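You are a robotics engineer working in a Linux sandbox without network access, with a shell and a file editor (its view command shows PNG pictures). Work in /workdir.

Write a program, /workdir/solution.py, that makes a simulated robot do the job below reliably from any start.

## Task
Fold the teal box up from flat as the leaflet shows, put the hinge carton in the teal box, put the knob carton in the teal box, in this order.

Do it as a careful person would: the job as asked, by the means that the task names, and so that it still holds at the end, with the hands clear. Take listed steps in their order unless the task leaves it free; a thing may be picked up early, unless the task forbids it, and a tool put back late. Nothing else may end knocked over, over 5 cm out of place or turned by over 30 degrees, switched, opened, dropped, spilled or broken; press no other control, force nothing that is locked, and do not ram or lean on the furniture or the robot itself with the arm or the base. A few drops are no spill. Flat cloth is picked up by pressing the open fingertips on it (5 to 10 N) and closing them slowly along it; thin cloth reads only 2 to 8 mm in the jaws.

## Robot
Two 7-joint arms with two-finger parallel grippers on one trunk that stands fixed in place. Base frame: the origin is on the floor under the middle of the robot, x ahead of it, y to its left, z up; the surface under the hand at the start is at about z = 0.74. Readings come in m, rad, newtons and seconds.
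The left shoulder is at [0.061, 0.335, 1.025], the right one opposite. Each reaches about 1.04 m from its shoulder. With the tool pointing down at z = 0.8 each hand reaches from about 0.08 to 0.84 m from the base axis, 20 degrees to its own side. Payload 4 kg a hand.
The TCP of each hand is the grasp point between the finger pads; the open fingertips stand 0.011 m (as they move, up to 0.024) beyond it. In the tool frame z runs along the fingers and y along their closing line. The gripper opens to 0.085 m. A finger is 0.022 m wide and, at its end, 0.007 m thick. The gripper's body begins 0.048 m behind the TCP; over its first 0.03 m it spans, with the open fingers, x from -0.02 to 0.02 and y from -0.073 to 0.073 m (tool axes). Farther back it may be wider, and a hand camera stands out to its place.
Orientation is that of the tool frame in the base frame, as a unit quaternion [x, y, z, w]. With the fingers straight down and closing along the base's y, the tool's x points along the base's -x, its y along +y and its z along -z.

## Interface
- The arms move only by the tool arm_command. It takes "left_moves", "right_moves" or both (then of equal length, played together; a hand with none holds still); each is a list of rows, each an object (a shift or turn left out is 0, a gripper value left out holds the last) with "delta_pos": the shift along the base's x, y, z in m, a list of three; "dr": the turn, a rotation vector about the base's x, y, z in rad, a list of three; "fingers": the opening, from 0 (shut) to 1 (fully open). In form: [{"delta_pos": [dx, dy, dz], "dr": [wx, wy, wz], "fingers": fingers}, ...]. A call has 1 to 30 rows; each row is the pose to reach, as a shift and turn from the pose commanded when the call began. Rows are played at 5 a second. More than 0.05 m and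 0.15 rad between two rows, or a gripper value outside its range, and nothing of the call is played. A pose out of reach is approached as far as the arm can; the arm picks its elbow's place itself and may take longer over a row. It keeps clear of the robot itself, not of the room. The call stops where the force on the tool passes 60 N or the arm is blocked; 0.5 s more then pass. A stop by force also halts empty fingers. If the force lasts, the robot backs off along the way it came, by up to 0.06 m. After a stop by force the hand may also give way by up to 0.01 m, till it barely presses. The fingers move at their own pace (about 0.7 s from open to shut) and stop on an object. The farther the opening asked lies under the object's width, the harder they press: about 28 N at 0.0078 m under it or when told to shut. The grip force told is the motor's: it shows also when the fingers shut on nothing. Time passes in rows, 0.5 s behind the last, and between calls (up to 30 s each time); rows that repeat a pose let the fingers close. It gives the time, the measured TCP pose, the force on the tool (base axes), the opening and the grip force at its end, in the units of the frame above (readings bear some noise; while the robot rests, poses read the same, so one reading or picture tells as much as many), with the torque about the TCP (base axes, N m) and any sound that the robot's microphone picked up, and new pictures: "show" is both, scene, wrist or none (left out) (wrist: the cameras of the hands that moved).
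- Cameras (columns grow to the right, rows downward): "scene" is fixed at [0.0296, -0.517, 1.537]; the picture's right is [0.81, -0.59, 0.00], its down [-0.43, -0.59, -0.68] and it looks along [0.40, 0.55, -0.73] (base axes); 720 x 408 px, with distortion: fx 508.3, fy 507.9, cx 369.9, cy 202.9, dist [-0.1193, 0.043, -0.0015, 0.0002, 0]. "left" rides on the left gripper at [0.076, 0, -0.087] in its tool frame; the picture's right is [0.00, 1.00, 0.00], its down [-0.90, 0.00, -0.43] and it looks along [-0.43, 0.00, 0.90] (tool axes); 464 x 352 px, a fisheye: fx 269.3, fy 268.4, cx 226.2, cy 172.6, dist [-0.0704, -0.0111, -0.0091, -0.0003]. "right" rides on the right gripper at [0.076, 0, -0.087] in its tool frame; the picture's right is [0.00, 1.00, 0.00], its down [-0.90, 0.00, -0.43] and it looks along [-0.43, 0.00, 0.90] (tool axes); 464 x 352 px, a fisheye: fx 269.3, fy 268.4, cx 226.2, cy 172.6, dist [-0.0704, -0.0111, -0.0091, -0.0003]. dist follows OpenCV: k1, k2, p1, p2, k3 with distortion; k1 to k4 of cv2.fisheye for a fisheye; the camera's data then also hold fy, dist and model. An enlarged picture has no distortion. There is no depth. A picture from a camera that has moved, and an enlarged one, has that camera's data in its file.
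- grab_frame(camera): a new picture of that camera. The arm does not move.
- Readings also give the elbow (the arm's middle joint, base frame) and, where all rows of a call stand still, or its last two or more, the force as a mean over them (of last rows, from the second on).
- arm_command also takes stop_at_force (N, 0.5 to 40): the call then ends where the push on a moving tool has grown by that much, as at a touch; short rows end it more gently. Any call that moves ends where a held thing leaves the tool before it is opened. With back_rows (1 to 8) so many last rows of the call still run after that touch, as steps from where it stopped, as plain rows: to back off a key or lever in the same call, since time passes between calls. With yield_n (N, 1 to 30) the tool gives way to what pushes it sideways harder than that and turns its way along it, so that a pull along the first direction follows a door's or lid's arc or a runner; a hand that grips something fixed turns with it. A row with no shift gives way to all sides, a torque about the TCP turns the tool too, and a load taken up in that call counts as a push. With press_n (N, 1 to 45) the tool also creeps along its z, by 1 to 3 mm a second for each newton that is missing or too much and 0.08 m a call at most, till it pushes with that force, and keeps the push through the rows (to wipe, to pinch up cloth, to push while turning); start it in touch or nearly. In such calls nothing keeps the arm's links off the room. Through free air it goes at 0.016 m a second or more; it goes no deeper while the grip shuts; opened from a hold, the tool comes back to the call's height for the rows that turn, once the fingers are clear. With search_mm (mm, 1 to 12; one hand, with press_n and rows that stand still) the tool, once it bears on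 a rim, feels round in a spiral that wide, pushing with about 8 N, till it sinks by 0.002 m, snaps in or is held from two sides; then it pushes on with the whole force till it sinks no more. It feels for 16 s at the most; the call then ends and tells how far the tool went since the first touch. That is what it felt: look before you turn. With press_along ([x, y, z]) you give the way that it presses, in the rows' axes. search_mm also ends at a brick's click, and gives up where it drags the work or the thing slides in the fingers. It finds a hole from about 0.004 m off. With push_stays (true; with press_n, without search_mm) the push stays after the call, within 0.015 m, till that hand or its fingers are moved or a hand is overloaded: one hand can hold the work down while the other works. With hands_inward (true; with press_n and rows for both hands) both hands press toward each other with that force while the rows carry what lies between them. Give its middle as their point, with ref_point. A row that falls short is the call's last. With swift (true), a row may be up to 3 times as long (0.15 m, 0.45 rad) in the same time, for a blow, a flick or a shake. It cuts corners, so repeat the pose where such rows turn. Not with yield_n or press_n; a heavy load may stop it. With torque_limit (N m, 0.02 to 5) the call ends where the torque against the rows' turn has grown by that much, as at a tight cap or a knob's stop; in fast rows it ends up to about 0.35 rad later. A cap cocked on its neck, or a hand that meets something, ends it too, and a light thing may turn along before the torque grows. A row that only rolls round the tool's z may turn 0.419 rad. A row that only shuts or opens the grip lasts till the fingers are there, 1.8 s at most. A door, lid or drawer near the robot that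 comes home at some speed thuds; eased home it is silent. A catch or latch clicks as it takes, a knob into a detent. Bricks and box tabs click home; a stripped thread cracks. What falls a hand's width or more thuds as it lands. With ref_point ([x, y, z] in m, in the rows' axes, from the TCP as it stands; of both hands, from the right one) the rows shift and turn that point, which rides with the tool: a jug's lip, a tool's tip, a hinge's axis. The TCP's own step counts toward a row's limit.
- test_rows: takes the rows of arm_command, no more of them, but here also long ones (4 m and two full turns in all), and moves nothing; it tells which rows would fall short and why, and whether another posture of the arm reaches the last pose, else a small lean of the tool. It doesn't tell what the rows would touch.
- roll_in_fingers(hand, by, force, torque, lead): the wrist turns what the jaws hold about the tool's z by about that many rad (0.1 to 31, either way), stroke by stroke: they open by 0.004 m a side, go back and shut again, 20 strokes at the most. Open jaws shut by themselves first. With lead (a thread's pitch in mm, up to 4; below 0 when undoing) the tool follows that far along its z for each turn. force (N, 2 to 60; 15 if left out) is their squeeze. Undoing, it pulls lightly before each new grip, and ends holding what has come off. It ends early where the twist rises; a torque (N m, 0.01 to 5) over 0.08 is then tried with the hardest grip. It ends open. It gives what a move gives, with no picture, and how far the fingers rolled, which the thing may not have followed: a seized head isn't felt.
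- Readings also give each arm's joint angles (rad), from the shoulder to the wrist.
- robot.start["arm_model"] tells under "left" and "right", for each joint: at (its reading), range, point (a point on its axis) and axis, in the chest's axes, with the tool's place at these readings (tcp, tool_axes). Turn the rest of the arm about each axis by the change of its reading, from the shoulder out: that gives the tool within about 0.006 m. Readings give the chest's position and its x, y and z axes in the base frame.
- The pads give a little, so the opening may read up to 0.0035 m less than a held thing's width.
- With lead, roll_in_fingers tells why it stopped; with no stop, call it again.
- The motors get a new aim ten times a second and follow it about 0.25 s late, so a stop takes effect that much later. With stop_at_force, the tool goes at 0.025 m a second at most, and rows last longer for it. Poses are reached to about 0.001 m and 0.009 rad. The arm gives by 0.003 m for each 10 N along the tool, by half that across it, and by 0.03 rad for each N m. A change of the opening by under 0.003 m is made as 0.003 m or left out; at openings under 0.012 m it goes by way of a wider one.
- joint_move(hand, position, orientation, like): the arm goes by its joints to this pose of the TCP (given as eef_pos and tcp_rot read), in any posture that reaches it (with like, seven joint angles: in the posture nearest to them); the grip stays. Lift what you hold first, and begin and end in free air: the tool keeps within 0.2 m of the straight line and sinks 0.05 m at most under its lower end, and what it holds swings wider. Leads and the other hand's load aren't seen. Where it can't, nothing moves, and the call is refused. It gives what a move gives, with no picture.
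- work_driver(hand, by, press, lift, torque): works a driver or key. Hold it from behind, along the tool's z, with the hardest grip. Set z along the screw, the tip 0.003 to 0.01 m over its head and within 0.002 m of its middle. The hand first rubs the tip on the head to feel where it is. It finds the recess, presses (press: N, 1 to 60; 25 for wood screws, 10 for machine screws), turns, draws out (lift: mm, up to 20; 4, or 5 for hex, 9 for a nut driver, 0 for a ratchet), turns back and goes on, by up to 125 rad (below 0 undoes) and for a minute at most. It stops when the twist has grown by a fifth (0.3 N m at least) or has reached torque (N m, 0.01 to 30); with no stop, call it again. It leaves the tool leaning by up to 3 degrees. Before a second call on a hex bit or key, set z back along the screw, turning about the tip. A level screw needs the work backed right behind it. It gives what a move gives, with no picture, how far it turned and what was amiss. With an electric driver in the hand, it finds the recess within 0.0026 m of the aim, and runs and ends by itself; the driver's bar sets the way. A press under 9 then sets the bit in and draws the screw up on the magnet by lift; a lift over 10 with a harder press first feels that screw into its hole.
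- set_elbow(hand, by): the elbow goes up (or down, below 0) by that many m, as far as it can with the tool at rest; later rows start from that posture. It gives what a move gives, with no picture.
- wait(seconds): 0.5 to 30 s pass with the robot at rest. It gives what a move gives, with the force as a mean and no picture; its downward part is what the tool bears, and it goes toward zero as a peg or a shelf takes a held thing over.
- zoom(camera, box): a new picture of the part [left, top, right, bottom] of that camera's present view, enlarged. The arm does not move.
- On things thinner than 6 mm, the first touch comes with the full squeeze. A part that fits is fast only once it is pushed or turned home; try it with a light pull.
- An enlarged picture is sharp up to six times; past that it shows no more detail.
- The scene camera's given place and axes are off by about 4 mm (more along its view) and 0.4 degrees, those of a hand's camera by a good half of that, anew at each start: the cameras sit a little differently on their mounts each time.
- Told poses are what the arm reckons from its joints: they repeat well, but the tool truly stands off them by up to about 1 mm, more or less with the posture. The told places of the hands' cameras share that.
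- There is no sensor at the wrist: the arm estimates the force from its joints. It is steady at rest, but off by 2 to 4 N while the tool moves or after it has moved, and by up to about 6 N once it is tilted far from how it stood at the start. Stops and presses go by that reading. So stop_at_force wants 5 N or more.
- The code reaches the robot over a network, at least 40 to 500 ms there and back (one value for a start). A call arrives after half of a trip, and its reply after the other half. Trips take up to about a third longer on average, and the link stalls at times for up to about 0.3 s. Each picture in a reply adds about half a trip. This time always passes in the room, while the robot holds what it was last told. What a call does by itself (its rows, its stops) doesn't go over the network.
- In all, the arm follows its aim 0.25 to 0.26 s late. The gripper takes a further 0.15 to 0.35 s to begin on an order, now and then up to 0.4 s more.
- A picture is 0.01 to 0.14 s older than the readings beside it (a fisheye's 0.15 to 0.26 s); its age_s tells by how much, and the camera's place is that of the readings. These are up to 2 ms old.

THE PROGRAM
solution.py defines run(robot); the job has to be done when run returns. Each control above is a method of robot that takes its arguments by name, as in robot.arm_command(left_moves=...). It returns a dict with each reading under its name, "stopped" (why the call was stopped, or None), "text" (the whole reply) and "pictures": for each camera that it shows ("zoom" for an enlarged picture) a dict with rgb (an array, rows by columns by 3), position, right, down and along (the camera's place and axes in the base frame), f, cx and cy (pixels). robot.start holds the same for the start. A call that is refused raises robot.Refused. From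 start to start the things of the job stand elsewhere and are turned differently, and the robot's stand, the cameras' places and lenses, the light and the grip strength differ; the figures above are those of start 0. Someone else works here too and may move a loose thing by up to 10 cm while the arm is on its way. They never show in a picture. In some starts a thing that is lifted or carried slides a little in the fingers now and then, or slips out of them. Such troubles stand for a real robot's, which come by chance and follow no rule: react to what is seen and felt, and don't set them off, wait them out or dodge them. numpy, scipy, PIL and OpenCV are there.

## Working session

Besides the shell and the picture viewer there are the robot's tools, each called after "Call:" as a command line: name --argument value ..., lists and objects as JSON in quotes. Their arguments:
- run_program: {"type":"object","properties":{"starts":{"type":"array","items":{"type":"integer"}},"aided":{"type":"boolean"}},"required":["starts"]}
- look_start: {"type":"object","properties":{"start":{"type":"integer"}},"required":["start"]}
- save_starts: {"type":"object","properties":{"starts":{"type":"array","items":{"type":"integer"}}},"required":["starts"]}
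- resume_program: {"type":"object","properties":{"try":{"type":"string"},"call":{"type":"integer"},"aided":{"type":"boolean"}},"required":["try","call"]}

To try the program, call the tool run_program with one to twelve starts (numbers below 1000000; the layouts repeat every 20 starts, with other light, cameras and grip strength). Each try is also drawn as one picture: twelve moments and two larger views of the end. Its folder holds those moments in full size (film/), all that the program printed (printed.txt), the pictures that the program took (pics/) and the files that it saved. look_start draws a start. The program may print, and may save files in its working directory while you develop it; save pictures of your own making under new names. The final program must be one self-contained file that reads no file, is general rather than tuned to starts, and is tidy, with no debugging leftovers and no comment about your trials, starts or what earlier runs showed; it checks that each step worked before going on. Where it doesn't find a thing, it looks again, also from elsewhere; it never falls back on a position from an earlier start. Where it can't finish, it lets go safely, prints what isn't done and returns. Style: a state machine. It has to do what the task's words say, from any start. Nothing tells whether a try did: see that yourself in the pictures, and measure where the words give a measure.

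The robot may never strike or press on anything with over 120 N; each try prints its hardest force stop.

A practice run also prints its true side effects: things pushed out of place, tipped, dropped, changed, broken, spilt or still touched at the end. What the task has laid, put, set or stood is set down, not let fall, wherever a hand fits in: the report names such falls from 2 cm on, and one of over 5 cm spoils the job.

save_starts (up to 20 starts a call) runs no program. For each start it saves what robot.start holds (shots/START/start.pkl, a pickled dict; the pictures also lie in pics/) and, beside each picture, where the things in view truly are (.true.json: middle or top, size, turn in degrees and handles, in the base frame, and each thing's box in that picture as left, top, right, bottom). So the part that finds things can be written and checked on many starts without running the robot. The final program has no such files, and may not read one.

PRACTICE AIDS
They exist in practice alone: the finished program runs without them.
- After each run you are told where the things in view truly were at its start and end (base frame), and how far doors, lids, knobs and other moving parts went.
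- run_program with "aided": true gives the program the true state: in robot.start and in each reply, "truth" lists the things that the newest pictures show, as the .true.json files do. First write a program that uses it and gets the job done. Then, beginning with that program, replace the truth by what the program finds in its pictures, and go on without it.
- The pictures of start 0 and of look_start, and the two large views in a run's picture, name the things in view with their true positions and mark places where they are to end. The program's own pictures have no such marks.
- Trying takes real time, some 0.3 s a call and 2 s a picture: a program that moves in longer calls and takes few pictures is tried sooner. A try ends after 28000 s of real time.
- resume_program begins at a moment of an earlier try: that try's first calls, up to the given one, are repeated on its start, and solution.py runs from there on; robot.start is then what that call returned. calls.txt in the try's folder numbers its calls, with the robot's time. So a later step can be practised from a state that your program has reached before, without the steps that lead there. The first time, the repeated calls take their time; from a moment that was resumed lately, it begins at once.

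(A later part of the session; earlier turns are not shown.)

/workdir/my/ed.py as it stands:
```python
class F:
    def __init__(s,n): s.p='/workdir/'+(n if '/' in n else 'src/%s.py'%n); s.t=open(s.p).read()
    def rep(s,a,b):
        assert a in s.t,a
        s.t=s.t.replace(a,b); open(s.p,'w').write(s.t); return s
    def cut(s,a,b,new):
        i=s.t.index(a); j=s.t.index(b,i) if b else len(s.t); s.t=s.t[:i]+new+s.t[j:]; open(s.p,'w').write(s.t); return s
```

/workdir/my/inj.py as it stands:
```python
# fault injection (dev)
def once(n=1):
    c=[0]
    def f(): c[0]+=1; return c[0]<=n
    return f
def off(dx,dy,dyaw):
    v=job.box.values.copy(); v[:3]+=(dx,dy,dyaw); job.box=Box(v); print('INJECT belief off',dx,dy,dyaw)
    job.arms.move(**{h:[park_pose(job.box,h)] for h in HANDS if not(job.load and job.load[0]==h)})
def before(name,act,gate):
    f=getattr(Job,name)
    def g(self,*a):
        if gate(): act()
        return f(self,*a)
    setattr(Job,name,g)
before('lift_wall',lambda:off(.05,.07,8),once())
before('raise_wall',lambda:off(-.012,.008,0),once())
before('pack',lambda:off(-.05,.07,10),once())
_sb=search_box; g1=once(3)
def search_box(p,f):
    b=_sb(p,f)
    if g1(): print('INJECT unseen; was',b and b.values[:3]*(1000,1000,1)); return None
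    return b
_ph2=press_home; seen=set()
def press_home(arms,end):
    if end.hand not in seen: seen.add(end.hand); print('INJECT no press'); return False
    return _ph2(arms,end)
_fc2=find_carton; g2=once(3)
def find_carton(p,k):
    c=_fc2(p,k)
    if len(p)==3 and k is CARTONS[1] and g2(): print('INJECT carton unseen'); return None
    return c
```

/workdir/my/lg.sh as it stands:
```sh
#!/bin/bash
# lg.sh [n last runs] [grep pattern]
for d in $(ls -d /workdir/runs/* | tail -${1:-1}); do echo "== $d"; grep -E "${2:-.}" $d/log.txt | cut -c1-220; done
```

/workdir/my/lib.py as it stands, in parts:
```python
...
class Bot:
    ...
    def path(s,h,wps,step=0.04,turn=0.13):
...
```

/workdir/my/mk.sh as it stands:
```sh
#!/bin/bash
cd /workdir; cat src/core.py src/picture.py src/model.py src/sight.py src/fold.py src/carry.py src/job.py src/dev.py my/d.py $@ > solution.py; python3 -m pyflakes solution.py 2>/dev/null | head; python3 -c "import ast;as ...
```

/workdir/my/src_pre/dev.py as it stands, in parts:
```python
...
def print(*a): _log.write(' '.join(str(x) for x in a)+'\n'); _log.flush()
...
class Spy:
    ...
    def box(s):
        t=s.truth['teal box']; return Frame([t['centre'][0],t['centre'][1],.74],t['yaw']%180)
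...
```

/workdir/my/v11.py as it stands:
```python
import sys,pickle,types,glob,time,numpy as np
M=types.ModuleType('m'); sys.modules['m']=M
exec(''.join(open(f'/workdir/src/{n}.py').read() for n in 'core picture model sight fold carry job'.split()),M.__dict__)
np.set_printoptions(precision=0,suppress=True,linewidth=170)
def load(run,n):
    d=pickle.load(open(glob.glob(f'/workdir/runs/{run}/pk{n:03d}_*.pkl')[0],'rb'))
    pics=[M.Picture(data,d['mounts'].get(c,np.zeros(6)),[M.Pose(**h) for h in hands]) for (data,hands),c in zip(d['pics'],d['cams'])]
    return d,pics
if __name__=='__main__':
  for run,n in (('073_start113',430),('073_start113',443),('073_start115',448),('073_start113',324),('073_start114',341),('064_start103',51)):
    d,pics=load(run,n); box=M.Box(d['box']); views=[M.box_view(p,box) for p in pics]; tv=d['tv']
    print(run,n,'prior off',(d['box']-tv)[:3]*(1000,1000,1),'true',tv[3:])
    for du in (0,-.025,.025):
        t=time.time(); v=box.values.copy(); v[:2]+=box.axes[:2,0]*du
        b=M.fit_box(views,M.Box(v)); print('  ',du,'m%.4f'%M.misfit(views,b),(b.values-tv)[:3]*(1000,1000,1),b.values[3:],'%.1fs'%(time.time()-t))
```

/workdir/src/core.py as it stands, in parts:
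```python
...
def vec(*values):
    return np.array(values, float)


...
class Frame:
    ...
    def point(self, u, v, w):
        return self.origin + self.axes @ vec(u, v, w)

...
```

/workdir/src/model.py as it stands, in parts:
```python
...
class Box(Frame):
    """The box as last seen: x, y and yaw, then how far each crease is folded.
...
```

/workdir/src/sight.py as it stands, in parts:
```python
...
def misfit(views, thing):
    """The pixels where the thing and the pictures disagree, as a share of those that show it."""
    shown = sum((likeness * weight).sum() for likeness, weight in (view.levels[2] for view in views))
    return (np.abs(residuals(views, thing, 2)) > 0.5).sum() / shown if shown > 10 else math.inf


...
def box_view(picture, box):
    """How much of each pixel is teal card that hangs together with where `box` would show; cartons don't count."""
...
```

```bash
cd /workdir; grep -h -o ' m0\.[0-9]*' runs/07[23]_*/log.txt | sort | uniq -c; python3 my/v11.py
```

```text
    153  m0.000
      7  m0.001
      3  m0.003
      1  m0.006
      1  m0.010
      1  m0.014
      1  m0.025
      2  m0.098
      1  m0.101
073_start113 430 prior off [ -9. -30.   0.] true [ 88.  90.  90.  90.  90.  89.  90. 179.  40. 100.]
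   0 m0.0136 [-11. -40.   0.] [ 89.  91.  80.  40. 111.  84.  45. 114. 104. 180.] 1.5s
   -0.025 m0.0114 [-10. -42.   0.] [ 89.  90.  -0.  35. 113. 114.  42.  91. 105. 179.] 1.7s
   0.025 m0.0014 [-1.  0.  0.] [ 89.  91.  88.  91.  96.  87.  91. 177.  39.  98.] 1.5s
073_start113 443 prior off [-10. -21.   3.] true [ 89.  90.  90.  90.  84.  89.  90. 179.  36. 103.]
   0 m0.0251 [ -7. -20.   1.] [ 88.  91. 107. 103.  -3. 118.  64. 129.  59. 151.] 1.5s
   -0.025 m0.0209 [-15. -45.   1.] [ 88.  91.  48.  29.  -2. 120.  37. 114. 106. 180.] 1.5s
   0.025 m0.0007 [-2.  1.  1.] [ 88.  92.  94.  91.  88.  90.  91. 177.  34. 104.] 1.4s
073_start115 448 prior off [  1. -30.  -2.] true [ 88.  89.  90.  90.  89.  89.  90. 179.  40. 102.]
   0 m0.0095 [ -5. -19.   0.] [ 86.  91. 106. 108.   0. 119.  70. 128.  60. 154.] 1.4s
   -0.025 m0.0119 [ -8. -41.   1.] [ 86.  92.   1.  98.  83.  83.  48. 118. 104. 179.] 1.3s
   0.025 m0.0003 [-3. -2.  1.] [ 87.  91.  91.  90.  92.  91.  89. 177.  42. 100.] 1.5s
073_start113 324 prior off [ 5. 30. -1.] true [ 85.  86.  88.  89.  88.  91.  40. 103.  -0.   0.]
   0 m0.0035 [-0.  1. -0.] [107.  85.  48.  96.  86.  90.  41. 126.   3.  -4.] 1.5s
   -0.025 m0.0006 [-1.  0. -0.] [ 86.  86.  90.  90.  88.  91.  40. 101.   2.  -3.] 1.2s
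   0.025 m0.0027 [-1.  1. -0.] [ 85.  86.   2.  97.  87.  90.  41. 121.   2.  -2.] 1.4sTraceback (most recent call last):
  File "/workdir/my/v11.py", line 11, in <module>
    d,pics=load(run,n); box=M.Box(d['box']); views=[M.box_view(p,box) for p in pics]; tv=d['tv']
           ~~~~^^^^^^^
  File "/workdir/my/v11.py", line 6, in load
    d=pickle.load(open(glob.glob(f'/workdir/runs/{run}/pk{n:03d}_*.pkl')[0],'rb'))
                       ~~~~~~~~~~~~~~~~~~~~~~~~~~~~~~~~~~~~~~~~~~~~~~~~~^^^
IndexError: list index out of range
```

```bash
cd /workdir; cat > /tmp/e.py <<'EOF'
import sys; sys.path.insert(0,'/workdir/my')
from ed import F
F('sight').rep('''def fit_box(views, box):
    """The place and the crease angles, near those of `box`, that explain the views best."""''','''def adjust_box(views, box):
    """The place and the crease angles, near those of `box`, that explain the views best."""''').rep('''    return Box(values)


def fit_mounts''','''    return Box(values)


def fit_box(views, box):
    """Adjusts `box` to the views; while a misfit is left, it also begins from beside it, where it may have slid."""
    best = adjust_box(views, box)
    for u, v in ((0.025, 0), (-0.025, 0), (0, 0.025), (0, -0.025)):
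        if 0.002 < misfit(views, best) < 0.06:
            other = adjust_box(views, Box(vec(*box.point(u, v, 0)[:2], *box.values[2:])))
            best = other if misfit(views, other) < 0.8 * misfit(views, best) else best
    return best


def fit_mounts''')
EOF
python3 /tmp/e.py; cat > my/v12.py <<'EOF'
from v11 import *
for run,n in (('073_start113',430),('073_start113',443),('073_start115',448),('073_start113',324)):
    d,pics=load(run,n); box=M.Box(d['box']); views=[M.box_view(p,box) for p in pics]; tv=d['tv']
    t=time.time(); b=M.fit_box(views,box); print(run,n,'m%.4f'%M.misfit(views,b),(b.values-tv)[:3]*(1000,1000,1),b.values[3:],tv[3:],'%.1fs'%(time.time()-t))
EOF
cd my; python3 v12.py; cd ..; my/mk.sh my/inj.py; awk 'length>120' src/{core,picture,model,sight,fold,carry,job}.py
```

```text
073_start113 430 m0.0014 [-1.  0.  0.] [ 89.  91.  88.  91.  96.  87.  91. 177.  39.  98.] [ 88.  90.  90.  90.  90.  89.  90. 179.  40. 100.] 2.7s
073_start113 443 m0.0007 [-2.  1.  1.] [ 88.  92.  94.  91.  88.  90.  91. 177.  34. 104.] [ 89.  90.  90.  90.  84.  89.  90. 179.  36. 103.] 2.5s
073_start115 448 m0.0003 [-3. -2.  1.] [ 87.  91.  91.  90.  92.  91.  89. 177.  42. 100.] [ 88.  89.  90.  90.  89.  89.  90. 179.  40. 102.] 2.6s
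073_start113 324 m0.0006 [-1.  0. -0.] [ 86.  86.  90.  90.  88.  91.  40. 101.   2.  -3.] [ 85.  86.  88.  89.  88.  91.  40. 103.  -0.   0.] 3.8s
```

Call:
run_program --starts '[114,116,117,119,125,121]' --aided true

```text
start 114: the program ran to its end; ended at 1203 s after 605 calls; force stops 0; side effects: none; picture: runs/074_start114/film.png
truly, at the start (base frame, m): teal box middle [0.415, 0.087, 0.741], turned 106.0 degrees; hinge carton middle [0.52, 0.332, 0.754], turned 2.0 degrees; teal box inside top [0.411, 0.086, 0.743], turned 106.0 degrees; knob carton middle [0.555, -0.235, 0.754], turned -100.0 degrees; teal box left inner wall middle [0.472, -0.114, 0.741], turned to 0.0 degrees (shut 90.0, open 0.0); teal box left wall top middle [0.463, -0.081, 0.741], turned to 0.0 degrees (shut 90.0, open 0.0); teal box left outer wall middle [0.453, -0.048, 0.741], turned to 0.0 degrees (shut 90.0, open 0.0); teal box left front ear middle [0.545, -0.016, 0.741], turned to 0.0 degrees (shut 90.0, open 0.0); teal box right front ear middle [0.471, 0.243, 0.741], turned to 0.0 degrees (shut 90.0, open 0.0); teal box left back ear middle [0.359, -0.069, 0.741], turned to 0.0 degrees (shut 90.0, open 0.0); teal box right outer wall middle [0.376, 0.222, 0.741], turned to 0.0 degrees (shut 90.0, open 0.0); leaflet middle [0.716, 0.034, 0.873], turned -95.0 degrees; teal box right wall top middle [0.367, 0.255, 0.741], turned to 0.0 degrees (shut 90.0, open 0.0); teal box right inner wall middle [0.357, 0.288, 0.741], turned to 0.0 degrees (shut 90.0, open 0.0); teal box front wall middle [0.509, 0.114, 0.741], turned to 0.0 degrees (shut 90.0, open 0.0); teal box right back ear middle [0.285, 0.19, 0.741], turned to 0.0 degrees (shut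 90.0, open 0.0)
truly, at the end (base frame, m): teal box middle [0.412, 0.08, 0.741], turned 108.0 degrees; hinge carton middle [0.397, 0.111, 0.757], turned 109.0 degrees; teal box inside top [0.408, 0.079, 0.743], turned 108.0 degrees; knob carton middle [0.42, 0.043, 0.757], turned -72.0 degrees; teal box right wall top middle [0.379, 0.18, 0.804], turned to 92.1 degrees (shut 90.0, open 0.0); teal box left wall top middle [0.445, -0.02, 0.804], turned to 92.9 degrees (shut 90.0, open 0.0); teal box right outer wall middle [0.378, 0.183, 0.773], turned to 89.6 degrees (shut 90.0, open 0.0); teal box left outer wall middle [0.446, -0.023, 0.773], turned to 89.6 degrees (shut 90.0, open 0.0); teal box right inner wall middle [0.38, 0.176, 0.773], turned to 87.3 degrees (shut 90.0, open 0.0); teal box left inner wall middle [0.444, -0.016, 0.773], turned to 86.5 degrees (shut 90.0, open 0.0); teal box right front ear middle [0.413, 0.191, 0.771], turned to 89.6 degrees (shut 90.0, open 0.0); teal box back wall middle [0.349, 0.059, 0.773], turned to 89.4 degrees (shut 90.0, open 0.0); teal box front wall middle [0.475, 0.101, 0.773], turned to 90.6 degrees (shut 90.0, open 0.0); leaflet middle [0.716, 0.034, 0.873], turned -95.0 degrees
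truly, parts that move: teal box left inner wall turns from 90 (shut) to 0 (open) degrees: 0 at the start, 0 to 131.1 on the way, 86.5 at the end; teal box left wall top turns from 90 (shut) to 0 (open) degrees: 0 at the start, 0 to 94 on the way, 92.9 at the end; teal box left outer wall turns from 90 (shut) to 0 (open) degrees: 0 at the start, 0 to 90.5 on the way, 89.6 at the end; teal box left front ear turns from 90 (shut) to 0 (open) degrees: 0 at the start, -18 to 155.1 on the way, 89.6 at the end; teal box right front ear turns from 90 (shut) to 0 (open) degrees: 0 at the start, -18 to 155.2 on the way, 89.6 at the end; teal box left back ear turns from 90 (shut) to 0 (open) degrees: 0 at the start, -17 to 154.4 on the way, 89.6 at the end; teal box right outer wall turns from 90 (shut) to 0 (open) degrees: 0 at the start, 0 to 92.2 on the way, 89.6 at the end; teal box right wall top turns from 90 (shut) to 0 (open) degrees: 0 at the start, -0.6 to 92.2 on the way, 92.1 at the end

start 116: the program ran to its end; ended at 1093 s after 528 calls; force stops 0; side effects: none; picture: runs/074_start116/film.png
truly, at the start (base frame, m): teal box middle [0.549, 0.048, 0.741], turned 69.0 degrees; hinge carton middle [0.505, 0.445, 0.754], turned 14.0 degrees; teal box inside top [0.546, 0.05, 0.743], turned 69.0 degrees; knob carton middle [0.58, -0.289, 0.754], turned -105.0 degrees; teal box left inner wall middle [0.476, -0.148, 0.741], turned to 0.0 degrees (shut 90.0, open 0.0); teal box left wall top middle [0.488, -0.116, 0.741], turned to 0.0 degrees (shut 90.0, open 0.0); teal box left outer wall middle [0.5, -0.083, 0.741], turned to 0.0 degrees (shut 90.0, open 0.0); teal box left front ear middle [0.593, -0.112, 0.741], turned to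 0.0 degrees (shut 90.0, open 0.0); teal box left back ear middle [0.411, -0.044, 0.741], turned to 0.0 degrees (shut 90.0, open 0.0); teal box right back ear middle [0.506, 0.208, 0.741], turned to 0.0 degrees (shut 90.0, open 0.0); teal box front wall middle [0.641, 0.014, 0.741], turned to 0.0 degrees (shut 90.0, open 0.0); teal box right wall top middle [0.611, 0.212, 0.741], turned to 0.0 degrees (shut 90.0, open 0.0); teal box right outer wall middle [0.598, 0.179, 0.741], turned to 0.0 degrees (shut 90.0, open 0.0); teal box right inner wall middle [0.623, 0.244, 0.741], turned to 0.0 degrees (shut 90.0, open 0.0); teal box back wall middle [0.457, 0.083, 0.741], turned to 0.0 degrees (shut 90.0, open 0.0); teal box right front ear middle [0.687, 0.141, 0.741], turned to 0.0 degrees (shut 90.0, open 0.0)
truly, at the end (base frame, m): teal box middle [0.535, 0.057, 0.741], turned 70.0 degrees; hinge carton middle [0.542, 0.091, 0.757], turned 70.0 degrees; teal box inside top [0.531, 0.059, 0.743], turned 70.0 degrees; knob carton middle [0.519, 0.023, 0.757], turned -110.0 degrees; teal box left wall top middle [0.498, -0.041, 0.804], turned to 92.9 degrees (shut 90.0, open 0.0); teal box right wall top middle [0.571, 0.156, 0.804], turned to 93.2 degrees (shut 90.0, open 0.0); teal box left outer wall middle [0.497, -0.044, 0.773], turned to 89.6 degrees (shut 90.0, open 0.0); teal box right outer wall middle [0.573, 0.159, 0.773], turned to 89.6 degrees (shut 90.0, open 0.0); teal box left inner wall middle [0.5, -0.038, 0.773], turned to 86.5 degrees (shut 90.0, open 0.0); teal box right inner wall middle [0.57, 0.152, 0.773], turned to 86.2 degrees (shut 90.0, open 0.0); teal box left front ear middle [0.533, -0.054, 0.772], turned to 89.6 degrees (shut 90.0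, open 0.0); teal box right front ear middle [0.606, 0.143, 0.772], turned to 89.6 degrees (shut 90.0, open 0.0); teal box back wall middle [0.472, 0.081, 0.773], turned to 89.6 degrees (shut 90.0, open 0.0); teal box front wall middle [0.597, 0.034, 0.773], turned to 89.4 degrees (shut 90.0, open 0.0); leaflet middle [0.867, -0.057, 0.873], turned -90.0 degrees
truly, parts that move: teal box left inner wall turns from 90 (shut) to 0 (open) degrees: 0 at the start, 0 to 128.3 on the way, 86.5 at the end; teal box left wall top turns from 90 (shut) to 0 (open) degrees: 0 at the start, 0 to 93.9 on the way, 92.9 at the end; teal box left outer wall turns from 90 (shut) to 0 (open) degrees: 0 at the start, -0.1 to 90.6 on the way, 89.6 at the end; teal box left front ear turns from 90 (shut) to 0 (open) degrees: 0 at the start, -13.9 to 155.4 on the way, 89.6 at the end; teal box left back ear turns from 90 (shut) to 0 (open) degrees: 0 at the start, -20.6 to 158.7 on the way, 89.6 at the end; teal box right back ear turns from 90 (shut) to 0 (open) degrees: 0 at the start, -20.6 to 154.3 on the way, 89.6 at the end; teal box front wall turns from 90 (shut) to 0 (open) degrees: 0 at the start, 0 to 141.6 on the way, 89.4 at the end; teal box right wall top turns from 90 (shut) to 0 (open) degrees: 0 at the start, 0 to 94.4 on the way, 93.2 at the end

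start 117: the program ran to its end; ended at 1189 s after 562 calls; force stops 0; side effects: none; picture: runs/074_start117/film.png
truly, at the start (base frame, m): teal box middle [0.388, 0.079, 0.741], turned -87.0 degrees; hinge carton middle [0.492, 0.415, 0.754], turned 117.0 degrees; teal box inside top [0.392, 0.079, 0.743], turned -87.0 degrees; knob carton middle [0.549, -0.209, 0.754], turned 0.0 degrees; teal box right back ear middle [0.491, -0.051, 0.741], turned to 0.0 degrees (shut 90.0, open 0.0); teal box right outer wall middle [0.395, -0.061, 0.741], turned to 0.0 degrees (shut 90.0, open 0.0); teal box right wall top middle [0.397, -0.096, 0.741], turned to 0.0 degrees (shut 90.0, open 0.0); teal box right inner wall middle [0.399, -0.13, 0.741], turned to 0.0 degrees (shut 90.0, open 0.0); teal box right front ear middle [0.298, -0.061, 0.741], turned to 0.0 degrees (shut 90.0, open 0.0); teal box back wall middle [0.486, 0.084, 0.741], turned to 0.0 degrees (shut 90.0, open 0.0); teal box left inner wall middle [0.377, 0.288, 0.741], turned to 0.0 degrees (shut 90.0, open 0.0); teal box left wall top middle [0.379, 0.254, 0.741], turned to 0.0 degrees (shut 90.0, open 0.0); teal box left outer wall middle [0.381, 0.219, 0.741], turned to 0.0 degrees (shut 90.0, open 0.0); teal box front wall middle [0.29, 0.074, 0.741], turned to 0.0 degrees (shut 90.0, open 0.0); teal box left back ear middle [0.478, 0.219, 0.741], turned to 0.0 degrees (shut 90.0, open 0.0); teal box left front ear middle [0.284, 0.209, 0.741], turned to 0.0 degrees (shut 90.0, open 0.0)
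truly, at the end (base frame, m): teal box middle [0.413, 0.08, 0.741], turned -86.0 degrees; hinge carton middle [0.408, 0.114, 0.757], turned 94.0 degrees; teal box inside top [0.417, 0.08, 0.743], turned -86.0 degrees; knob carton middle [0.415, 0.042, 0.757], turned -86.0 degrees; teal box right wall top middle [0.421, -0.025, 0.804], turned to 92.8 degrees (shut 90.0, open 0.0); teal box left wall top middle [0.405, 0.185, 0.804], turned to 92.7 degrees (shut 90.0, open 0.0); teal box right outer wall middle [0.422, -0.028, 0.773], turned to 89.6 degrees (shut 90.0, open 0.0); teal box left outer wall middle [0.405, 0.188, 0.773], turned to 89.6 degrees (shut 90.0, open 0.0); teal box right inner wall middle [0.421, -0.021, 0.773], turned to 86.5 degrees (shut 90.0, open 0.0); teal box left inner wall middle [0.406, 0.181, 0.773], turned to 86.6 degrees (shut 90.0, open 0.0); teal box right back ear middle [0.458, -0.022, 0.771], turned to 89.6 degrees (shut 90.0, open 0.0); teal box front wall middle [0.347, 0.075, 0.773], turned to 90.1 degrees (shut 90.0, open 0.0); teal box back wall middle [0.479, 0.085, 0.773], turned to 90.6 degrees (shut 90.0, open 0.0); leaflet middle [0.711, 0.205, 0.873], turned -83.0 degrees
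truly, parts that move: teal box right back ear turns from 90 (shut) to 0 (open) degrees: 0 at the start, -18.5 to 157.7 on the way, 89.6 at the end; teal box right outer wall turns from 90 (shut) to 0 (open) degrees: 0 at the start, 0 to 90.5 on the way, 89.6 at the end; teal box right wall top turns from 90 (shut) to 0 (open) degrees: 0 at the start, 0 to 93.9 on the way, 92.8 at the end; teal box right inner wall turns from 90 (shut) to 0 (open) degrees: 0 at the start, 0 to 125.7 on the way, 86.5 at the end; teal box right front ear turns from 90 (shut) to 0 (open) degrees: 0 at the start, -20.2 to 154.5 on the way, 89.6 at the end; teal box back wall turns from 90 (shut) to 0 (open) degrees: 0 at the start, 0 to 143.1 on the way, 90.6 at the end; teal box left inner wall turns from 90 (shut) to 0 (open) degrees: 0 at the start, 0 to 132 on the way, 86.6 at the end; teal box left wall top turns from 90 (shut) to 0 (open) degrees: 0 at the start, 0 to 92.8 on the way, 92.7 at the end

start 119: the program ran to its end; ended at 985 s after 564 calls; force stops 0; side effects: none; picture: runs/074_start119/film.png
truly, at the start (base frame, m): teal box middle [0.546, 0.067, 0.741], turned -100.0 degrees; hinge carton middle [0.487, 0.423, 0.754], turned 12.0 degrees; teal box inside top [0.55, 0.066, 0.743], turned -100.0 degrees; knob carton middle [0.689, -0.127, 0.754], turned -131.0 degrees; teal box right front ear middle [0.427, -0.048, 0.741], turned to 0.0 degrees (shut 90.0, open 0.0); teal box right wall top middle [0.514, -0.105, 0.741], turned to 0.0 degrees (shut 90.0, open 0.0); teal box right inner wall middle [0.508, -0.138, 0.741], turned to 0.0 degrees (shut 90.0, open 0.0); teal box right outer wall middle [0.521, -0.07, 0.741], turned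 to 0.0 degrees (shut 90.0, open 0.0); teal box left front ear middle [0.476, 0.217, 0.741], turned to 0.0 degrees (shut 90.0, open 0.0); teal box right back ear middle [0.617, -0.083, 0.741], turned to 0.0 degrees (shut 90.0, open 0.0); teal box front wall middle [0.45, 0.085, 0.741], turned to 0.0 degrees (shut 90.0, open 0.0); teal box left inner wall middle [0.584, 0.273, 0.741], turned to 0.0 degrees (shut 90.0, open 0.0); teal box left wall top middle [0.578, 0.239, 0.741], turned to 0.0 degrees (shut 90.0, open 0.0); teal box left outer wall middle [0.572, 0.205, 0.741], turned to 0.0 degrees (shut 90.0, open 0.0); teal box back wall middle [0.643, 0.049, 0.741], turned to 0.0 degrees (shut 90.0, open 0.0); teal box left back ear middle [0.666, 0.182, 0.741], turned to 0.0 degrees (shut 90.0, open 0.0)
truly, at the end (base frame, m): teal box middle [0.529, 0.078, 0.741], turned -100.0 degrees; hinge carton middle [0.53, 0.113, 0.757], turned 81.0 degrees; teal box inside top [0.533, 0.077, 0.743], turned -100.0 degrees; knob carton middle [0.521, 0.042, 0.757], turned 81.0 degrees; teal box right wall top middle [0.511, -0.026, 0.805], turned to 89.4 degrees (shut 90.0, open 0.0); teal box left wall top middle [0.547, 0.182, 0.804], turned to 92.8 degrees (shut 90.0, open 0.0); teal box right outer wall middle [0.511, -0.029, 0.773], turned to 89.6 degrees (shut 90.0, open 0.0); teal box left outer wall middle [0.547, 0.185, 0.773], turned to 89.6 degrees (shut 90.0, open 0.0); teal box right inner wall middle [0.512, -0.022, 0.774], turned to 90.0 degrees (shut 90.0, open 0.0); teal box left inner wall middle [0.546, 0.178, 0.773], turned to 86.6 degrees (shut 90.0, open 0.0); teal box right back ear middle [0.547, -0.032, 0.771], turned to 89.6 degrees (shut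 90.0, open 0.0); teal box front wall middle [0.464, 0.089, 0.773], turned to 90.6 degrees (shut 90.0, open 0.0); teal box back wall middle [0.594, 0.067, 0.773], turned to 90.5 degrees (shut 90.0, open 0.0); leaflet middle [0.853, 0.098, 0.873], turned -91.0 degrees
truly, parts that move: teal box right front ear turns from 90 (shut) to 0 (open) degrees: 0 at the start, -24 to 158.5 on the way, 89.6 at the end; teal box right wall top turns from 90 (shut) to 0 (open) degrees: 0 at the start, 0 to 90.6 on the way, 89.4 at the end; teal box right inner wall turns from 90 (shut) to 0 (open) degrees: 0 at the start, 0 to 132.4 on the way, 90 at the end; teal box right outer wall turns from 90 (shut) to 0 (open) degrees: 0 at the start, 0 to 90.5 on the way, 89.6 at the end; teal box left front ear turns from 90 (shut) to 0 (open) degrees: 0 at the start, -24 to 155.8 on the way, 89.6 at the end; teal box right back ear turns from 90 (shut) to 0 (open) degrees: 0 at the start, -12.3 to 155.6 on the way, 89.6 at the end; teal box front wall turns from 90 (shut) to 0 (open) degrees: 0 at the start, 0 to 145.1 on the way, 90.6 at the end; teal box left inner wall turns from 90 (shut) to 0 (open) degrees: 0 at the start, 0 to 133.1 on the way, 86.6 at the end

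start 125: the program ran to its end; ended at 1177 s after 603 calls; force stops 0; side effects: none; picture: runs/074_start125/film.png
truly, at the start (base frame, m): teal box middle [0.443, 0.008, 0.741], turned -99.0 degrees; hinge carton middle [0.459, 0.326, 0.754], turned -61.0 degrees; teal box inside top [0.447, 0.008, 0.743], turned -99.0 degrees; knob carton middle [0.48, -0.314, 0.754], turned 126.0 degrees; teal box right back ear middle [0.517, -0.14, 0.741], turned to 0.0 degrees (shut 90.0, open 0.0); teal box right outer wall middle [0.421, -0.13, 0.741], turned to 0.0 degrees (shut 90.0, open 0.0); teal box right wall top middle [0.415, -0.164, 0.741], turned to 0.0 degrees (shut 90.0, open 0.0); teal box right inner wall middle [0.409, -0.198, 0.741], turned to 0.0 degrees (shut 90.0, open 0.0); teal box left inner wall middle [0.476, 0.215, 0.741], turned to 0.0 degrees (shut 90.0, open 0.0); teal box back wall middle [0.54, -0.007, 0.741], turned to 0.0 degrees (shut 90.0, open 0.0); teal box left wall top middle [0.471, 0.181, 0.741], turned to 0.0 degrees (shut 90.0, open 0.0); teal box left outer wall middle [0.465, 0.147, 0.741], turned to 0.0 degrees (shut 90.0, open 0.0); teal box right front ear middle [0.326, -0.109, 0.741], turned to 0.0 degrees (shut 90.0, open 0.0); teal box left back ear middle [0.56, 0.126, 0.741], turned to 0.0 degrees (shut 90.0, open 0.0); teal box left front ear middle [0.369, 0.157, 0.741], turned to 0.0 degrees (shut 90.0, open 0.0); leaflet middle [0.739, 0.031, 0.873], turned -94.0 degrees
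truly, at the end (base frame, m): teal box middle [0.454, 0.007, 0.741], turned -101.0 degrees; hinge carton middle [0.459, 0.04, 0.757], turned -100.0 degrees; teal box inside top [0.458, 0.006, 0.743], turned -101.0 degrees; knob carton middle [0.446, -0.029, 0.757], turned 79.0 degrees; teal box left wall top middle [0.473, 0.111, 0.804], turned to 92.8 degrees (shut 90.0, open 0.0); teal box right wall top middle [0.435, -0.096, 0.804], turned to 92.0 degrees (shut 90.0, open 0.0); teal box left outer wall middle [0.474, 0.114, 0.773], turned to 89.6 degrees (shut 90.0, open 0.0); teal box right outer wall middle [0.434, -0.099, 0.773], turned to 89.6 degrees (shut 90.0, open 0.0); teal box right inner wall middle [0.436, -0.092, 0.773], turned to 87.3 degrees (shut 90.0, open 0.0); teal box left inner wall middle [0.473, 0.107, 0.773], turned to 86.5 degrees (shut 90.0, open 0.0); teal box right back ear middle [0.471, -0.103, 0.772], turned to 89.6 degrees (shut 90.0, open 0.0); teal box left back ear middle [0.51, 0.104, 0.772], turned to 89.6 degrees (shut 90.0, open 0.0); teal box front wall middle [0.389, 0.019, 0.773], turned to 90.7 degrees (shut 90.0, open 0.0); teal box back wall middle [0.52, -0.005, 0.773], turned to 89.4 degrees (shut 90.0, open 0.0); leaflet middle [0.739, 0.031, 0.873], turned -94.0 degrees
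truly, parts that move: teal box right back ear turns from 90 (shut) to 0 (open) degrees: 0 at the start, -14.4 to 156.3 on the way, 89.6 at the end; teal box right outer wall turns from 90 (shut) to 0 (open) degrees: 0 at the start, 0 to 90.6 on the way, 89.6 at the end; teal box right wall top turns from 90 (shut) to 0 (open) degrees: 0 at the start, -0.2 to 93 on the way, 92 at the end; teal box right inner wall turns from 90 (shut) to 0 (open) degrees: 0 at the start, 0 to 129.4 on the way, 87.3 at the end; teal box left inner wall turns from 90 (shut) to 0 (open) degrees: 0 at the start, 0 to 129.4 on the way, 86.5 at the end; teal box back wall turns from 90 (shut) to 0 (open) degrees: 0 at the start, 0 to 141.8 on the way, 89.4 at the end; teal box left wall top turns from 90 (shut) to 0 (open) degrees: 0 at the start, -0.4 to 94 on the way, 92.8 at the end; teal box left outer wall turns from 90 (shut) to 0 (open) degrees: 0 at the start, 0 to 90.6 on the way, 89.6 at the end

start 121: the program ran to its end; ended at 1047 s after 532 calls; force stops 0; side effects: none; picture: runs/074_start121/film.png
truly, at the start (base frame, m): teal box middle [0.441, 0.046, 0.741], turned -105.0 degrees; hinge carton middle [0.543, 0.356, 0.754], turned 78.0 degrees; teal box inside top [0.445, 0.045, 0.743], turned -105.0 degrees; knob carton middle [0.417, -0.383, 0.754], turned 52.0 degrees; teal box right back ear middle [0.499, -0.11, 0.741], turned to 0.0 degrees (shut 90.0, open 0.0); teal box left inner wall middle [0.496, 0.248, 0.741], turned to 0.0 degrees (shut 90.0, open 0.0); teal box left wall top middle [0.487, 0.215, 0.741], turned to 0.0 degrees (shut 90.0, open 0.0); teal box left outer wall middle [0.478, 0.181, 0.741], turned to 0.0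 degrees (shut 90.0, open 0.0); teal box left front ear middle [0.383, 0.202, 0.741], turned to 0.0 degrees (shut 90.0, open 0.0); teal box right wall top middle [0.395, -0.123, 0.741], turned to 0.0 degrees (shut 90.0, open 0.0); teal box right outer wall middle [0.404, -0.089, 0.741], turned to 0.0 degrees (shut 90.0, open 0.0); teal box right inner wall middle [0.386, -0.156, 0.741], turned to 0.0 degrees (shut 90.0, open 0.0); teal box left back ear middle [0.57, 0.15, 0.741], turned to 0.0 degrees (shut 90.0, open 0.0); teal box back wall middle [0.536, 0.02, 0.741], turned to 0.0 degrees (shut 90.0, open 0.0); teal box right front ear middle [0.312, -0.058, 0.741], turned to 0.0 degrees (shut 90.0, open 0.0); leaflet middle [0.781, -0.002, 0.873], turned -99.0 degrees
truly, at the end (base frame, m): teal box middle [0.456, 0.043, 0.741], turned -108.0 degrees; hinge carton middle [0.463, 0.076, 0.757], turned 72.0 degrees; teal box inside top [0.46, 0.042, 0.743], turned -108.0 degrees; knob carton middle [0.444, 0.007, 0.757], turned -108.0 degrees; teal box left wall top middle [0.489, 0.143, 0.804], turned to 92.8 degrees (shut 90.0, open 0.0); teal box right wall top middle [0.424, -0.057, 0.804], turned to 92.1 degrees (shut 90.0, open 0.0); teal box left outer wall middle [0.49, 0.147, 0.773], turned to 89.6 degrees (shut 90.0, open 0.0); teal box right outer wall middle [0.423, -0.06, 0.773], turned to 89.6 degrees (shut 90.0, open 0.0); teal box left inner wall middle [0.488, 0.14, 0.773], turned to 86.5 degrees (shut 90.0, open 0.0); teal box right inner wall middle [0.425, -0.053, 0.773], turned to 87.2 degrees (shut 90.0, open 0.0); teal box left back ear middle [0.524, 0.132, 0.772], turned to 89.6 degrees (shut 90.0, open 0.0); teal box right back ear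 middle [0.459, -0.068, 0.772], turned to 89.6 degrees (shut 90.0, open 0.0); teal box front wall middle [0.393, 0.064, 0.773], turned to 90.4 degrees (shut 90.0, open 0.0); teal box back wall middle [0.52, 0.023, 0.773], turned to 89.4 degrees (shut 90.0, open 0.0); leaflet middle [0.781, -0.002, 0.873], turned -99.0 degrees
truly, parts that move: teal box right back ear turns from 90 (shut) to 0 (open) degrees: 0 at the start, -17.6 to 154.4 on the way, 89.6 at the end; teal box left inner wall turns from 90 (shut) to 0 (open) degrees: 0 at the start, 0 to 131.1 on the way, 86.5 at the end; teal box left wall top turns from 90 (shut) to 0 (open) degrees: 0 at the start, 0 to 94 on the way, 92.8 at the end; teal box left outer wall turns from 90 (shut) to 0 (open) degrees: 0 at the start, 0 to 91.2 on the way, 89.6 at the end; teal box left front ear turns from 90 (shut) to 0 (open) degrees: 0 at the start, -23.5 to 154.3 on the way, 89.6 at the end; teal box right wall top turns from 90 (shut) to 0 (open) degrees: 0 at the start, 0 to 93 on the way, 92.1 at the end; teal box right outer wall turns from 90 (shut) to 0 (open) degrees: 0 at the start, 0 to 90.5 on the way, 89.6 at the end; teal box right inner wall turns from 90 (shut) to 0 (open) degrees: 0 at the start, 0 to 129.7 on the way, 87.2 at the end
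```

```bash
cd /workdir; my/sm.sh 6
```

```text
074_start114 FB@0 C LW locate#52 off 97.7 
 Could not lift a long wall: the box has moved R@52 
   see#59 m0.102 [49.7 69.9  7.7] -1 0 4 1 0 0 0 1 -1 3 FB@59 LW RW locate#103 off 13.1 
 Could not raise a long wall: the box has moved R@103 RW LW MR@156 RW FE FE FE FE LE RE@305 
   see#335 m0.000 [-0.2  1.1 -0.2] 86 84 3/88 67/88 90 90 41 104 3 -4 MR@335 
   carton#349 k 3 None 
   see#381 m0.000 [ 0.   0.1 -0.2] 86 84 56/88 91 91 91 38 105 3 -2 RE@381 (p9.3 n5) LE RE@443 RE@475 (p11.2 n8) 
   see#511 m0.000 [-3.7 -0.7  0.1] 87 93 90 90 90 90 90 180 90 180 F@511 P locate#534 off 102.6 F@550 
 Could not pick a carton up: a finger met something on its way down R@566 F@573 P DONE 
074_start116 FB@0 C LW 
 #44 l:169,-115,157.3 e82,16,52 F2,1,0 o60.1  left hand out of reach, approached as far as the arm can: row 17 (row 17: joint 4 at its end (1 is at the shou 
 Could not lift a long wall: a pose was out of reach R@44 
   see#51 m0.097 [50.5 70.1  8.5] -3 0 2 1 0 1 2 -2 -1 2 FB@51 LW RW locate#96 off 15.0 
 Could not raise a long wall: the box has moved R@96 RW LW RW FE FE FE FE LE RE@275 
   see#310 m0.001 [0.3 0.8 0.2] 85 85 63/87 89 91 92 41 104 1 -1 
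   see#313 m0.000 [0.1 0.5 0.2] 84 86 61/87 55/90 92 93 39 105 0 0 RE@313 (p9.2 n5) LE RE@376 RE@408 (p9.2 n5) F@443 P locate#465 off 107.8 F@480 P DONE 
074_start117 FB@0 C LW locate#52 off 93.8 
 Could not lift a long wall: the box has moved R@52 
   see#59 m0.105 [50.3 69.9  8.1] -3 0 1 1 -2 1 0 0 1 -1 FB@59 LW RW locate#103 off 13.6 
 Could not raise a long wall: the box has moved R@103 RW LW 
 Could not lift a long wall: the card lay at the table's edge R@143 LW 
 Could not lift a long wall: the card lay at the table's edge R@163 LW RW FE FE FE FE LE RE@310 
   see#346 m0.000 [1.  0.8 0.6] 87 83 2/89 90 92 90 42 100 5 -7/0 RE@349 (p9.2 n4) LE RE@410 RE@442 (p9.2 n8) F@477 P locate#499 off 104.9 F@514 P DONE 
074_start119 FB@0 C LW locate#52 off 69.3 
 Could not lift a long wall: the box has moved R@52 
   see#59 m0.092 [50.3 69.2  7.6] -1 1 0 2 0 1 1 -2 1 -2 FB@59 LW RW locate#104 off 14.6 
 Could not raise a long wall: the box has moved R@104 RW LW RW FE FE FE MR@238 
   carton#252 k 3 None FE LE RE@329 RE@362 (p9.1 n6) LE RE@427 RE@459 (p39.3 n6) F@493 P locate#515 off 106.5 F@530 P DONE 
074_start121 FB@0 C LW locate#52 off 76.6 
 Could not lift a long wall: the box has moved R@52 
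   see#59 m0.099 [50.5 69.   7.6] -4 0 1 1 1 0 0 1 2 -3 FB@59 LW RW locate#102 off 14.3 
 Could not raise a long wall: the box has moved R@102 RW LW RW FE FE FE FE LE RE@273 
   see#307 m0.000 [ 1.  -0.9 -0.6] 105/85 85 40/87 91 90 92 40 103 4 -6/0 RE@310 (p9.2 n5) LE RE@372 RE@405 (p37.9 n9) F@442 P locate#464 off 107.9 F@480 P DONE 
074_start125 FB@0 C MR@42 LW locate#83 off 84.5 
 Could not lift a long wall: the box has moved R@83 
   see#90 m0.101 [51.2 69.1  7.8] -3 0 2 1 -2 1 0 1 0 1 FB@90 LW RW locate#134 off 13.7 
 Could not raise a long wall: the box has moved R@134 RW LW RW FE FE FE FE LE RE@306 
   see#336 m0.000 [ 1.8  0.6 -0.3] 105/84 84 41/88 92 91 91 42 102 5/0 -8/0 RE@336 (p9.2 n4) LE RE@398 RE@430 (p9.2 n8) F@468 P locate#490 off 107.1 F@505 P 
 Could not put the carton in the box: stopped in row 18 (right hand): the held thing left the tool; the commanded pose is now the measured one R@540 F@547 N@561 F@571 P DONE 
```

```bash
cd /workdir; awk '/^#459 ROLL/,/FETCH/' runs/074_start119/log.txt | cut -c1-170; echo; awk '/^#405 ROLL/,/FETCH/' runs/074_start121/log.txt | cut -c1-170; awk '/^#505 FETCH/,0' runs/074_start125/log.txt | cut -c1-200; cat runs/074_start125/printed.txt | tail
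```

```text
#459 ROLL_END right
#460 l:24,11,104.0 e-1,0,-1 F0,0,0 
#461 l:24,11,14.3 e-1,0,-1 F0,0,0 
#462 l:24,12,4.0 e0,0,12 F4,7,25 
#463 l:24,12,4.0 e-2,-3,15 F2,3,27 
#464 l:24,12,4.1 e-3,-4,16 F0,2,30 
#467 l:24,12,4.1 e-3,-4,16 F0,2,30 r:-131,-35,45.6 e0,0,1 F-2,-2,1 o84.8 
#468 l:25,12,4.1 e-3,-4,16 F1,2,30 r:-88,-35,54.3 e0,0,1 F0,0,0 o45.2 c21
#469 l:36,12,14.9 e-1,0,-1 F0,0,0 c13
#470 l:36,13,99.0 e0,1,-1 F0,0,0 c22
#471 l:170,0,219.1 e0,1,-1 F1,0,1 
#472 l:169,0,218.8 e-1,1,-1 F0,-1,1 
#473 r:-87,-26,59.7 e15,-2,26 F4,-1,39 o40.8 
#474 r:-85,-27,56.3 e18,-2,24 F10,-2,38 o39.3 
#475 r:-104,-25,26.9 e0,0,1 F-2,-3,-2 o12.0 
#476 r:-103,-25,18.4 e1,0,18 F-2,-1,1 o9.9  stopped in row 11 (right hand): the held thing left the tool; the commanded pose is now the measured one
#477 l:170,0,220.2 e0,0,0 F0,-1,0 r:-103,-25,17.1 e1,-1,16 F-2,-2,5 o9.6  heard: click, click stopped in row 7 (right hand): the held thing left the tool; the commanded p
#478 l:170,0,220.4 e0,1,0 F0,-1,0 r:-102,-26,16.4 e2,-1,16 F-6,2,32 o9.9 
#479 r:-101,-26,15.9 e2,-1,19 F-7,4,40 o10.4 
#480 r:-102,-27,17.1 e0,-1,1 F-2,-2,5 o9.6 
PRESS pinch 39.3 calls 6 True
#481 r:-102,-25,18.8 e0,0,1 F0,-3,-1 o40.3 
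#482 r:-101,-26,46.8 e1,-1,-1 F-3,-3,-4 o40.3 
#483 r:-104,-36,101.3 e1,0,-1 F0,-1,-1 o40.3 
#484 r:-102,-1,95.5 e0,-1,-1 F0,-1,-1 
#485 r:-101,-1,65.3 e1,-1,15 F-5,6,27 
#486 r:-101,-1,65.3 e1,-1,18 F-6,8,33 
#487 l:170,0,220.1 e0,0,0 F1,-1,-1 r:-101,-2,98.8 e0,-1,-1 F2,-1,0 
#488 r:-170,0,219.6 e0,-1,0 F1,0,-1 
#489 l:170,0,220.1 e0,0,0 F1,-2,-1 
#490 l:170,0,220.1 e0,0,0 F1,-2,0 r:-169,0,218.9 e0,-1,-1 F1,0,-2 
  see#493 m0.000 [-2.4  0.7  0.4] 87 93 90 90 90 90 90 180 90 180
#493 FETCH hinge carton

#405 ROLL_END right
#406 l:25,-11,105.2 e1,0,0 F-1,-1,0 
#407 l:25,-11,14.9 e0,0,0 F0,0,1 
#408 l:25,-11,4.1 e0,0,12 F0,9,29 
#409 l:25,-11,4.0 e0,-4,13 F-1,4,28 
#410 l:25,-11,3.8 e0,-6,15 F-1,2,29 
#413 l:25,-11,3.8 e0,-6,15 F-2,1,29 r:-130,25,43.8 e0,0,1 F0,0,2 o85.2 
#414 l:25,-11,3.8 e0,-6,15 F-1,1,29 r:-88,25,51.5 e0,0,0 F-1,1,1 o45.1 c15
#415 l:37,-11,14.9 e0,0,-1 F-1,0,-1 c22
#416 l:37,-11,99.8 e0,0,0 F-3,1,-1 c24
#417 l:169,0,218.7 e0,0,-1 F-2,0,0 
#418 l:170,0,218.6 e1,0,-1 F-2,1,1 
#419 r:-88,24,59.5 e14,0,26 F14,2,46 o40.0 
#420 r:-89,24,56.4 e14,0,25 F15,1,44 o37.9 
#421 r:-87,24,53.2 e16,0,26 F17,1,45 o36.4 
#422 r:-104,25,23.9 e0,0,23 F0,-1,1 o15.1  stopped in row 1 (right hand): the held thing left the tool; the commanded pose is now the measured one
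#423 l:169,0,219.8 e-1,0,0 F-1,1,0 r:-102,23,17.2 e2,-2,17 F-5,3,34 o12.0 
#424 r:-103,22,16.8 e2,-2,20 F-7,4,42 o12.0 
#425 r:-102,22,19.2 e0,-1,2 F-1,0,5 o10.8 
#426 r:-104,25,25.9 e0,0,0 F0,0,0 o10.0 
#427 r:-102,26,16.4 e2,1,16 F-8,9,35 o10.3  heard: click, click
#428 r:-102,26,15.9 e2,1,19 F-8,8,40 o10.3 
#429 r:-102,25,17.9 e0,-1,2 F-3,0,5 o10.3 
PRESS pinch 37.9 calls 9 True
#430 r:-102,24,19.4 e0,-1,2 F-2,0,1 o40.4 
#431 r:-102,25,48.4 e0,0,0 F0,0,1 o40.4 
#432 r:-105,24,99.9 e0,-1,0 F0,0,0 o40.4 
#433 r:-102,0,96.5 e0,0,0 F0,0,1 
#434 r:-101,0,65.2 e1,0,14 F-7,5,30 
#435 r:-101,0,64.9 e1,0,17 F-7,4,34 
#436 l:169,0,219.8 e0,0,0 F-2,1,0 r:-101,0,100.0 e0,0,0 F-1,-1,1 
#437 r:-170,0,220.6 e-1,0,1 F0,-1,0 
#438 l:169,0,219.8 e-1,0,0 F-1,1,1 
#439 l:169,0,219.7 e-1,0,0 F-2,1,1 r:-170,0,220.2 e0,0,0 F0,-1,0 
  see#442 m0.000 [-1.4 -0.8 -0.1] 88 92 90 90 90 90 90 180 90 180
#442 FETCH hinge carton
#505 FETCH knob carton
  carton#509 k 3 [ 1.1 -1.4  0.   0. ] 
INJECT carton unseen
#510 l:188,40,300.4 e-1,1,0 F0,0,0 r:-204,-35,299.7 e-1,0,0 F1,1,0 
  carton#514 k 3 [ 0.4 -0.8  0.8  0.1] 
INJECT carton unseen
#515 l:376,226,299.6 e-1,0,0 F1,0,0 r:-447,71,299.8 e0,-1,0 F3,2,1 
  carton#519 k 3 [-1.6  0.3  3.4  2.2] 
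INJECT carton unseen
#520 l:423,-18,300.5 e0,1,0 F2,1,-1 r:-401,-174,299.5 e1,-1,-1 F2,0,1 
  carton#524 k 3 [ 0.   0.6  0.  -0.2] 
#525 l:422,-17,301.0 e-1,1,0 F0,0,-3 r:-401,-174,299.5 e0,0,0 F1,1,2 
#526 r:-170,0,219.8 e0,0,0 F1,0,2 
#527 l:169,0,219.6 e0,1,0 F2,-1,-1 
#528 l:169,0,219.7 e0,0,0 F1,2,-2 r:-170,0,220.0 e-1,0,0 F2,0,1 
#529 JM left [35. 23. 22. 90. -9. 69. -0.] -> [ 11.  23. -13.  89.   6.  68. -15.] 
#530 r:-309,-84,126.8 e1,0,0 F2,1,0 o84.8 
  carton#532 k 1 [ 0.6 -0.   0.2  0.2] 
#533 r:-310,-85,82.2 e0,0,0 F3,-2,2 o84.8 
  carton#535 k 1 [ 0.5 -0.4  0.3  0.1] 
  room inf level True
#536 r:-311,-86,75.7 e-1,0,-1 F3,-1,2 o68.8 
#537 r:-311,-85,6.7 e0,0,-1 F1,0,1 o68.8 
#538 r:-311,-85,8.0 e0,0,0 F2,0,0 o44.5 
#538 PACK
#539 r:-311,-85,37.9 e0,0,0 F2,-1,-2 o44.5 
#540 r:-92,-17,96.7 e-55,-17,0 F1,-1,1 o41.2  stopped in row 18 (right hand): the held thing left the tool; the commanded pose is now the measured one
Could not put the carton in the box: stopped in row 18 (right hand): the held thing left the tool; the commanded pose is now the measured one
#540 RECOVER
#541 l:169,0,220.1 e0,0,0 F3,-2,0 r:-92,-17,99.7 e0,0,0 F2,0,0 o41.2 
#542 r:-170,0,219.6 e0,0,0 F2,0,0 
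#543 l:169,0,220.1 e0,0,0 F2,-1,-1 
#544 l:169,0,220.1 e0,0,0 F2,-1,-1 r:-169,0,219.3 e0,0,-1 F2,0,0 
  see#547 m0.000 [-0.5 -0.1  0.5] 89 92 90 90 90 90 90 180 90 180 h[34.  0.  4.]
#547 FETCH knob carton
  carton#551 k 3 [ 1.9 -1.  10.7  0.7] 
#552 l:169,0,220.1 e0,0,0 F2,-1,-1 r:-169,0,219.3 e0,0,0 F2,0,0 
#553 r:-170,0,219.7 e0,0,0 F2,0,0 
#554 l:169,0,220.1 e0,0,0 F2,-1,-1 
#555 l:169,0,220.1 e0,0,0 F2,-1,-1 r:-170,0,219.7 e0,0,0 F2,0,0 
#556 r:-145,-36,137.3 e0,0,-1 F2,-1,0 o85.2 
  carton#558 k 1 [-0.1  0.4  0.1 -0.1] 
#559 r:-144,-34,82.0 e0,0,0 F1,0,2 o85.2 
  carton#561 k 1 [ 0.6  0.4  0.4 -0.3] 
  room -18.9 level True
#561 NUDGE knob carton
#562 r:-150,-34,84.0 e0,0,0 F2,0,-1 
#563 r:-150,-34,27.7 e0,0,12 F2,-2,-2  stopped in row 2 (right hand): the force on the tool changed by as much as was asked; the commanded pose now l
#564 r:-197,-31,27.7 e2,-1,4 F2,0,8 
#565 l:169,0,220.0 e0,0,0 F1,-2,-1 r:-197,-31,100.7 e0,0,1 F1,-2,-2 
#566 l:169,0,220.1 e0,0,0 F1,-2,-2 
#567 r:-169,0,220.6 e1,0,1 F3,0,1 
#568 l:169,0,220.1 e0,0,0 F0,-2,-1 r:-169,0,220.4 e0,0,0 F2,-1,1 
  see#571 m0.000 [-0.9  0.3  0.4] 88 93 90 90 90 90 90 180 90 180 h[34. -0.  5.]
#571 FETCH knob carton
  carton#575 k 3 [ 2.   0.2  4.7 -0.7] 
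#576 l:169,0,220.1 e0,0,0 F0,-1,-1 r:-170,-1,220.4 e0,0,0 F2,-1,1 
#577 l:169,0,220.1 e0,0,0 F0,-2,-1 
#578 r:-169,0,220.3 e1,0,0 F2,-2,1 
#579 l:169,0,220.1 e0,0,0 F0,-1,-1 r:-169,0,220.4 e0,0,0 F2,-2,1 
#580 r:-191,-33,131.7 e0,0,0 F2,1,1 o84.8 
  carton#582 k 1 [ 1.   0.1  0.3 -0.3] 
#583 r:-191,-33,81.9 e0,-1,0 F1,0,0 o84.8 
  carton#585 k 1 [ 0.8 -0.3  0.5 -0.8] 
  room 28.3 level True
#586 r:-191,-32,76.6 e1,0,0 F1,0,0 o68.8 
#587 r:-192,-32,7.4 e0,0,0 F-1,1,0 o68.8 
#588 r:-191,-32,8.3 e0,0,0 F1,0,-3 o44.5 
#588 PACK
#589 r:-191,-32,97.8 e0,0,0 F2,0,-4 o44.5 
#590 r:-36,0,97.5 e1,0,0 F1,-1,0 o44.5 
#593 r:-36,0,10.5 e1,0,15 F3,0,2 o44.5  stopped in row 3 (right hand): the force on the tool changed by as much as was asked; the commanded pose now l
#594 r:-36,0,10.5 e1,0,15 F2,0,2 o44.5  stopped in row 1 (right hand): the force on the tool changed by as much as was asked; the commanded pose now l
#595 r:-36,0,11.7 e0,0,0 F2,0,2 o51.6 
#596 r:-36,0,101.6 e0,0,0 F1,0,-2 o51.6 
#597 l:169,0,220.1 e0,0,0 F1,2,-3 r:-37,0,101.5 e0,0,0 F1,0,-1 o51.6 
#598 r:-170,0,219.9 e0,0,0 F2,0,1 
#599 l:169,0,220.1 e0,0,0 F0,1,-1 
#600 l:169,0,220.1 e0,0,0 F-1,1,-1 r:-170,0,219.8 e0,0,0 F2,0,0 
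The box is folded and both cartons are in it.
  see#603 m0.000 [-0.7  0.3  0.4] 88 92 90 90 90 90 90 180 90 180 h[33. -0.  5.] k[-36.   0.   6.]
```

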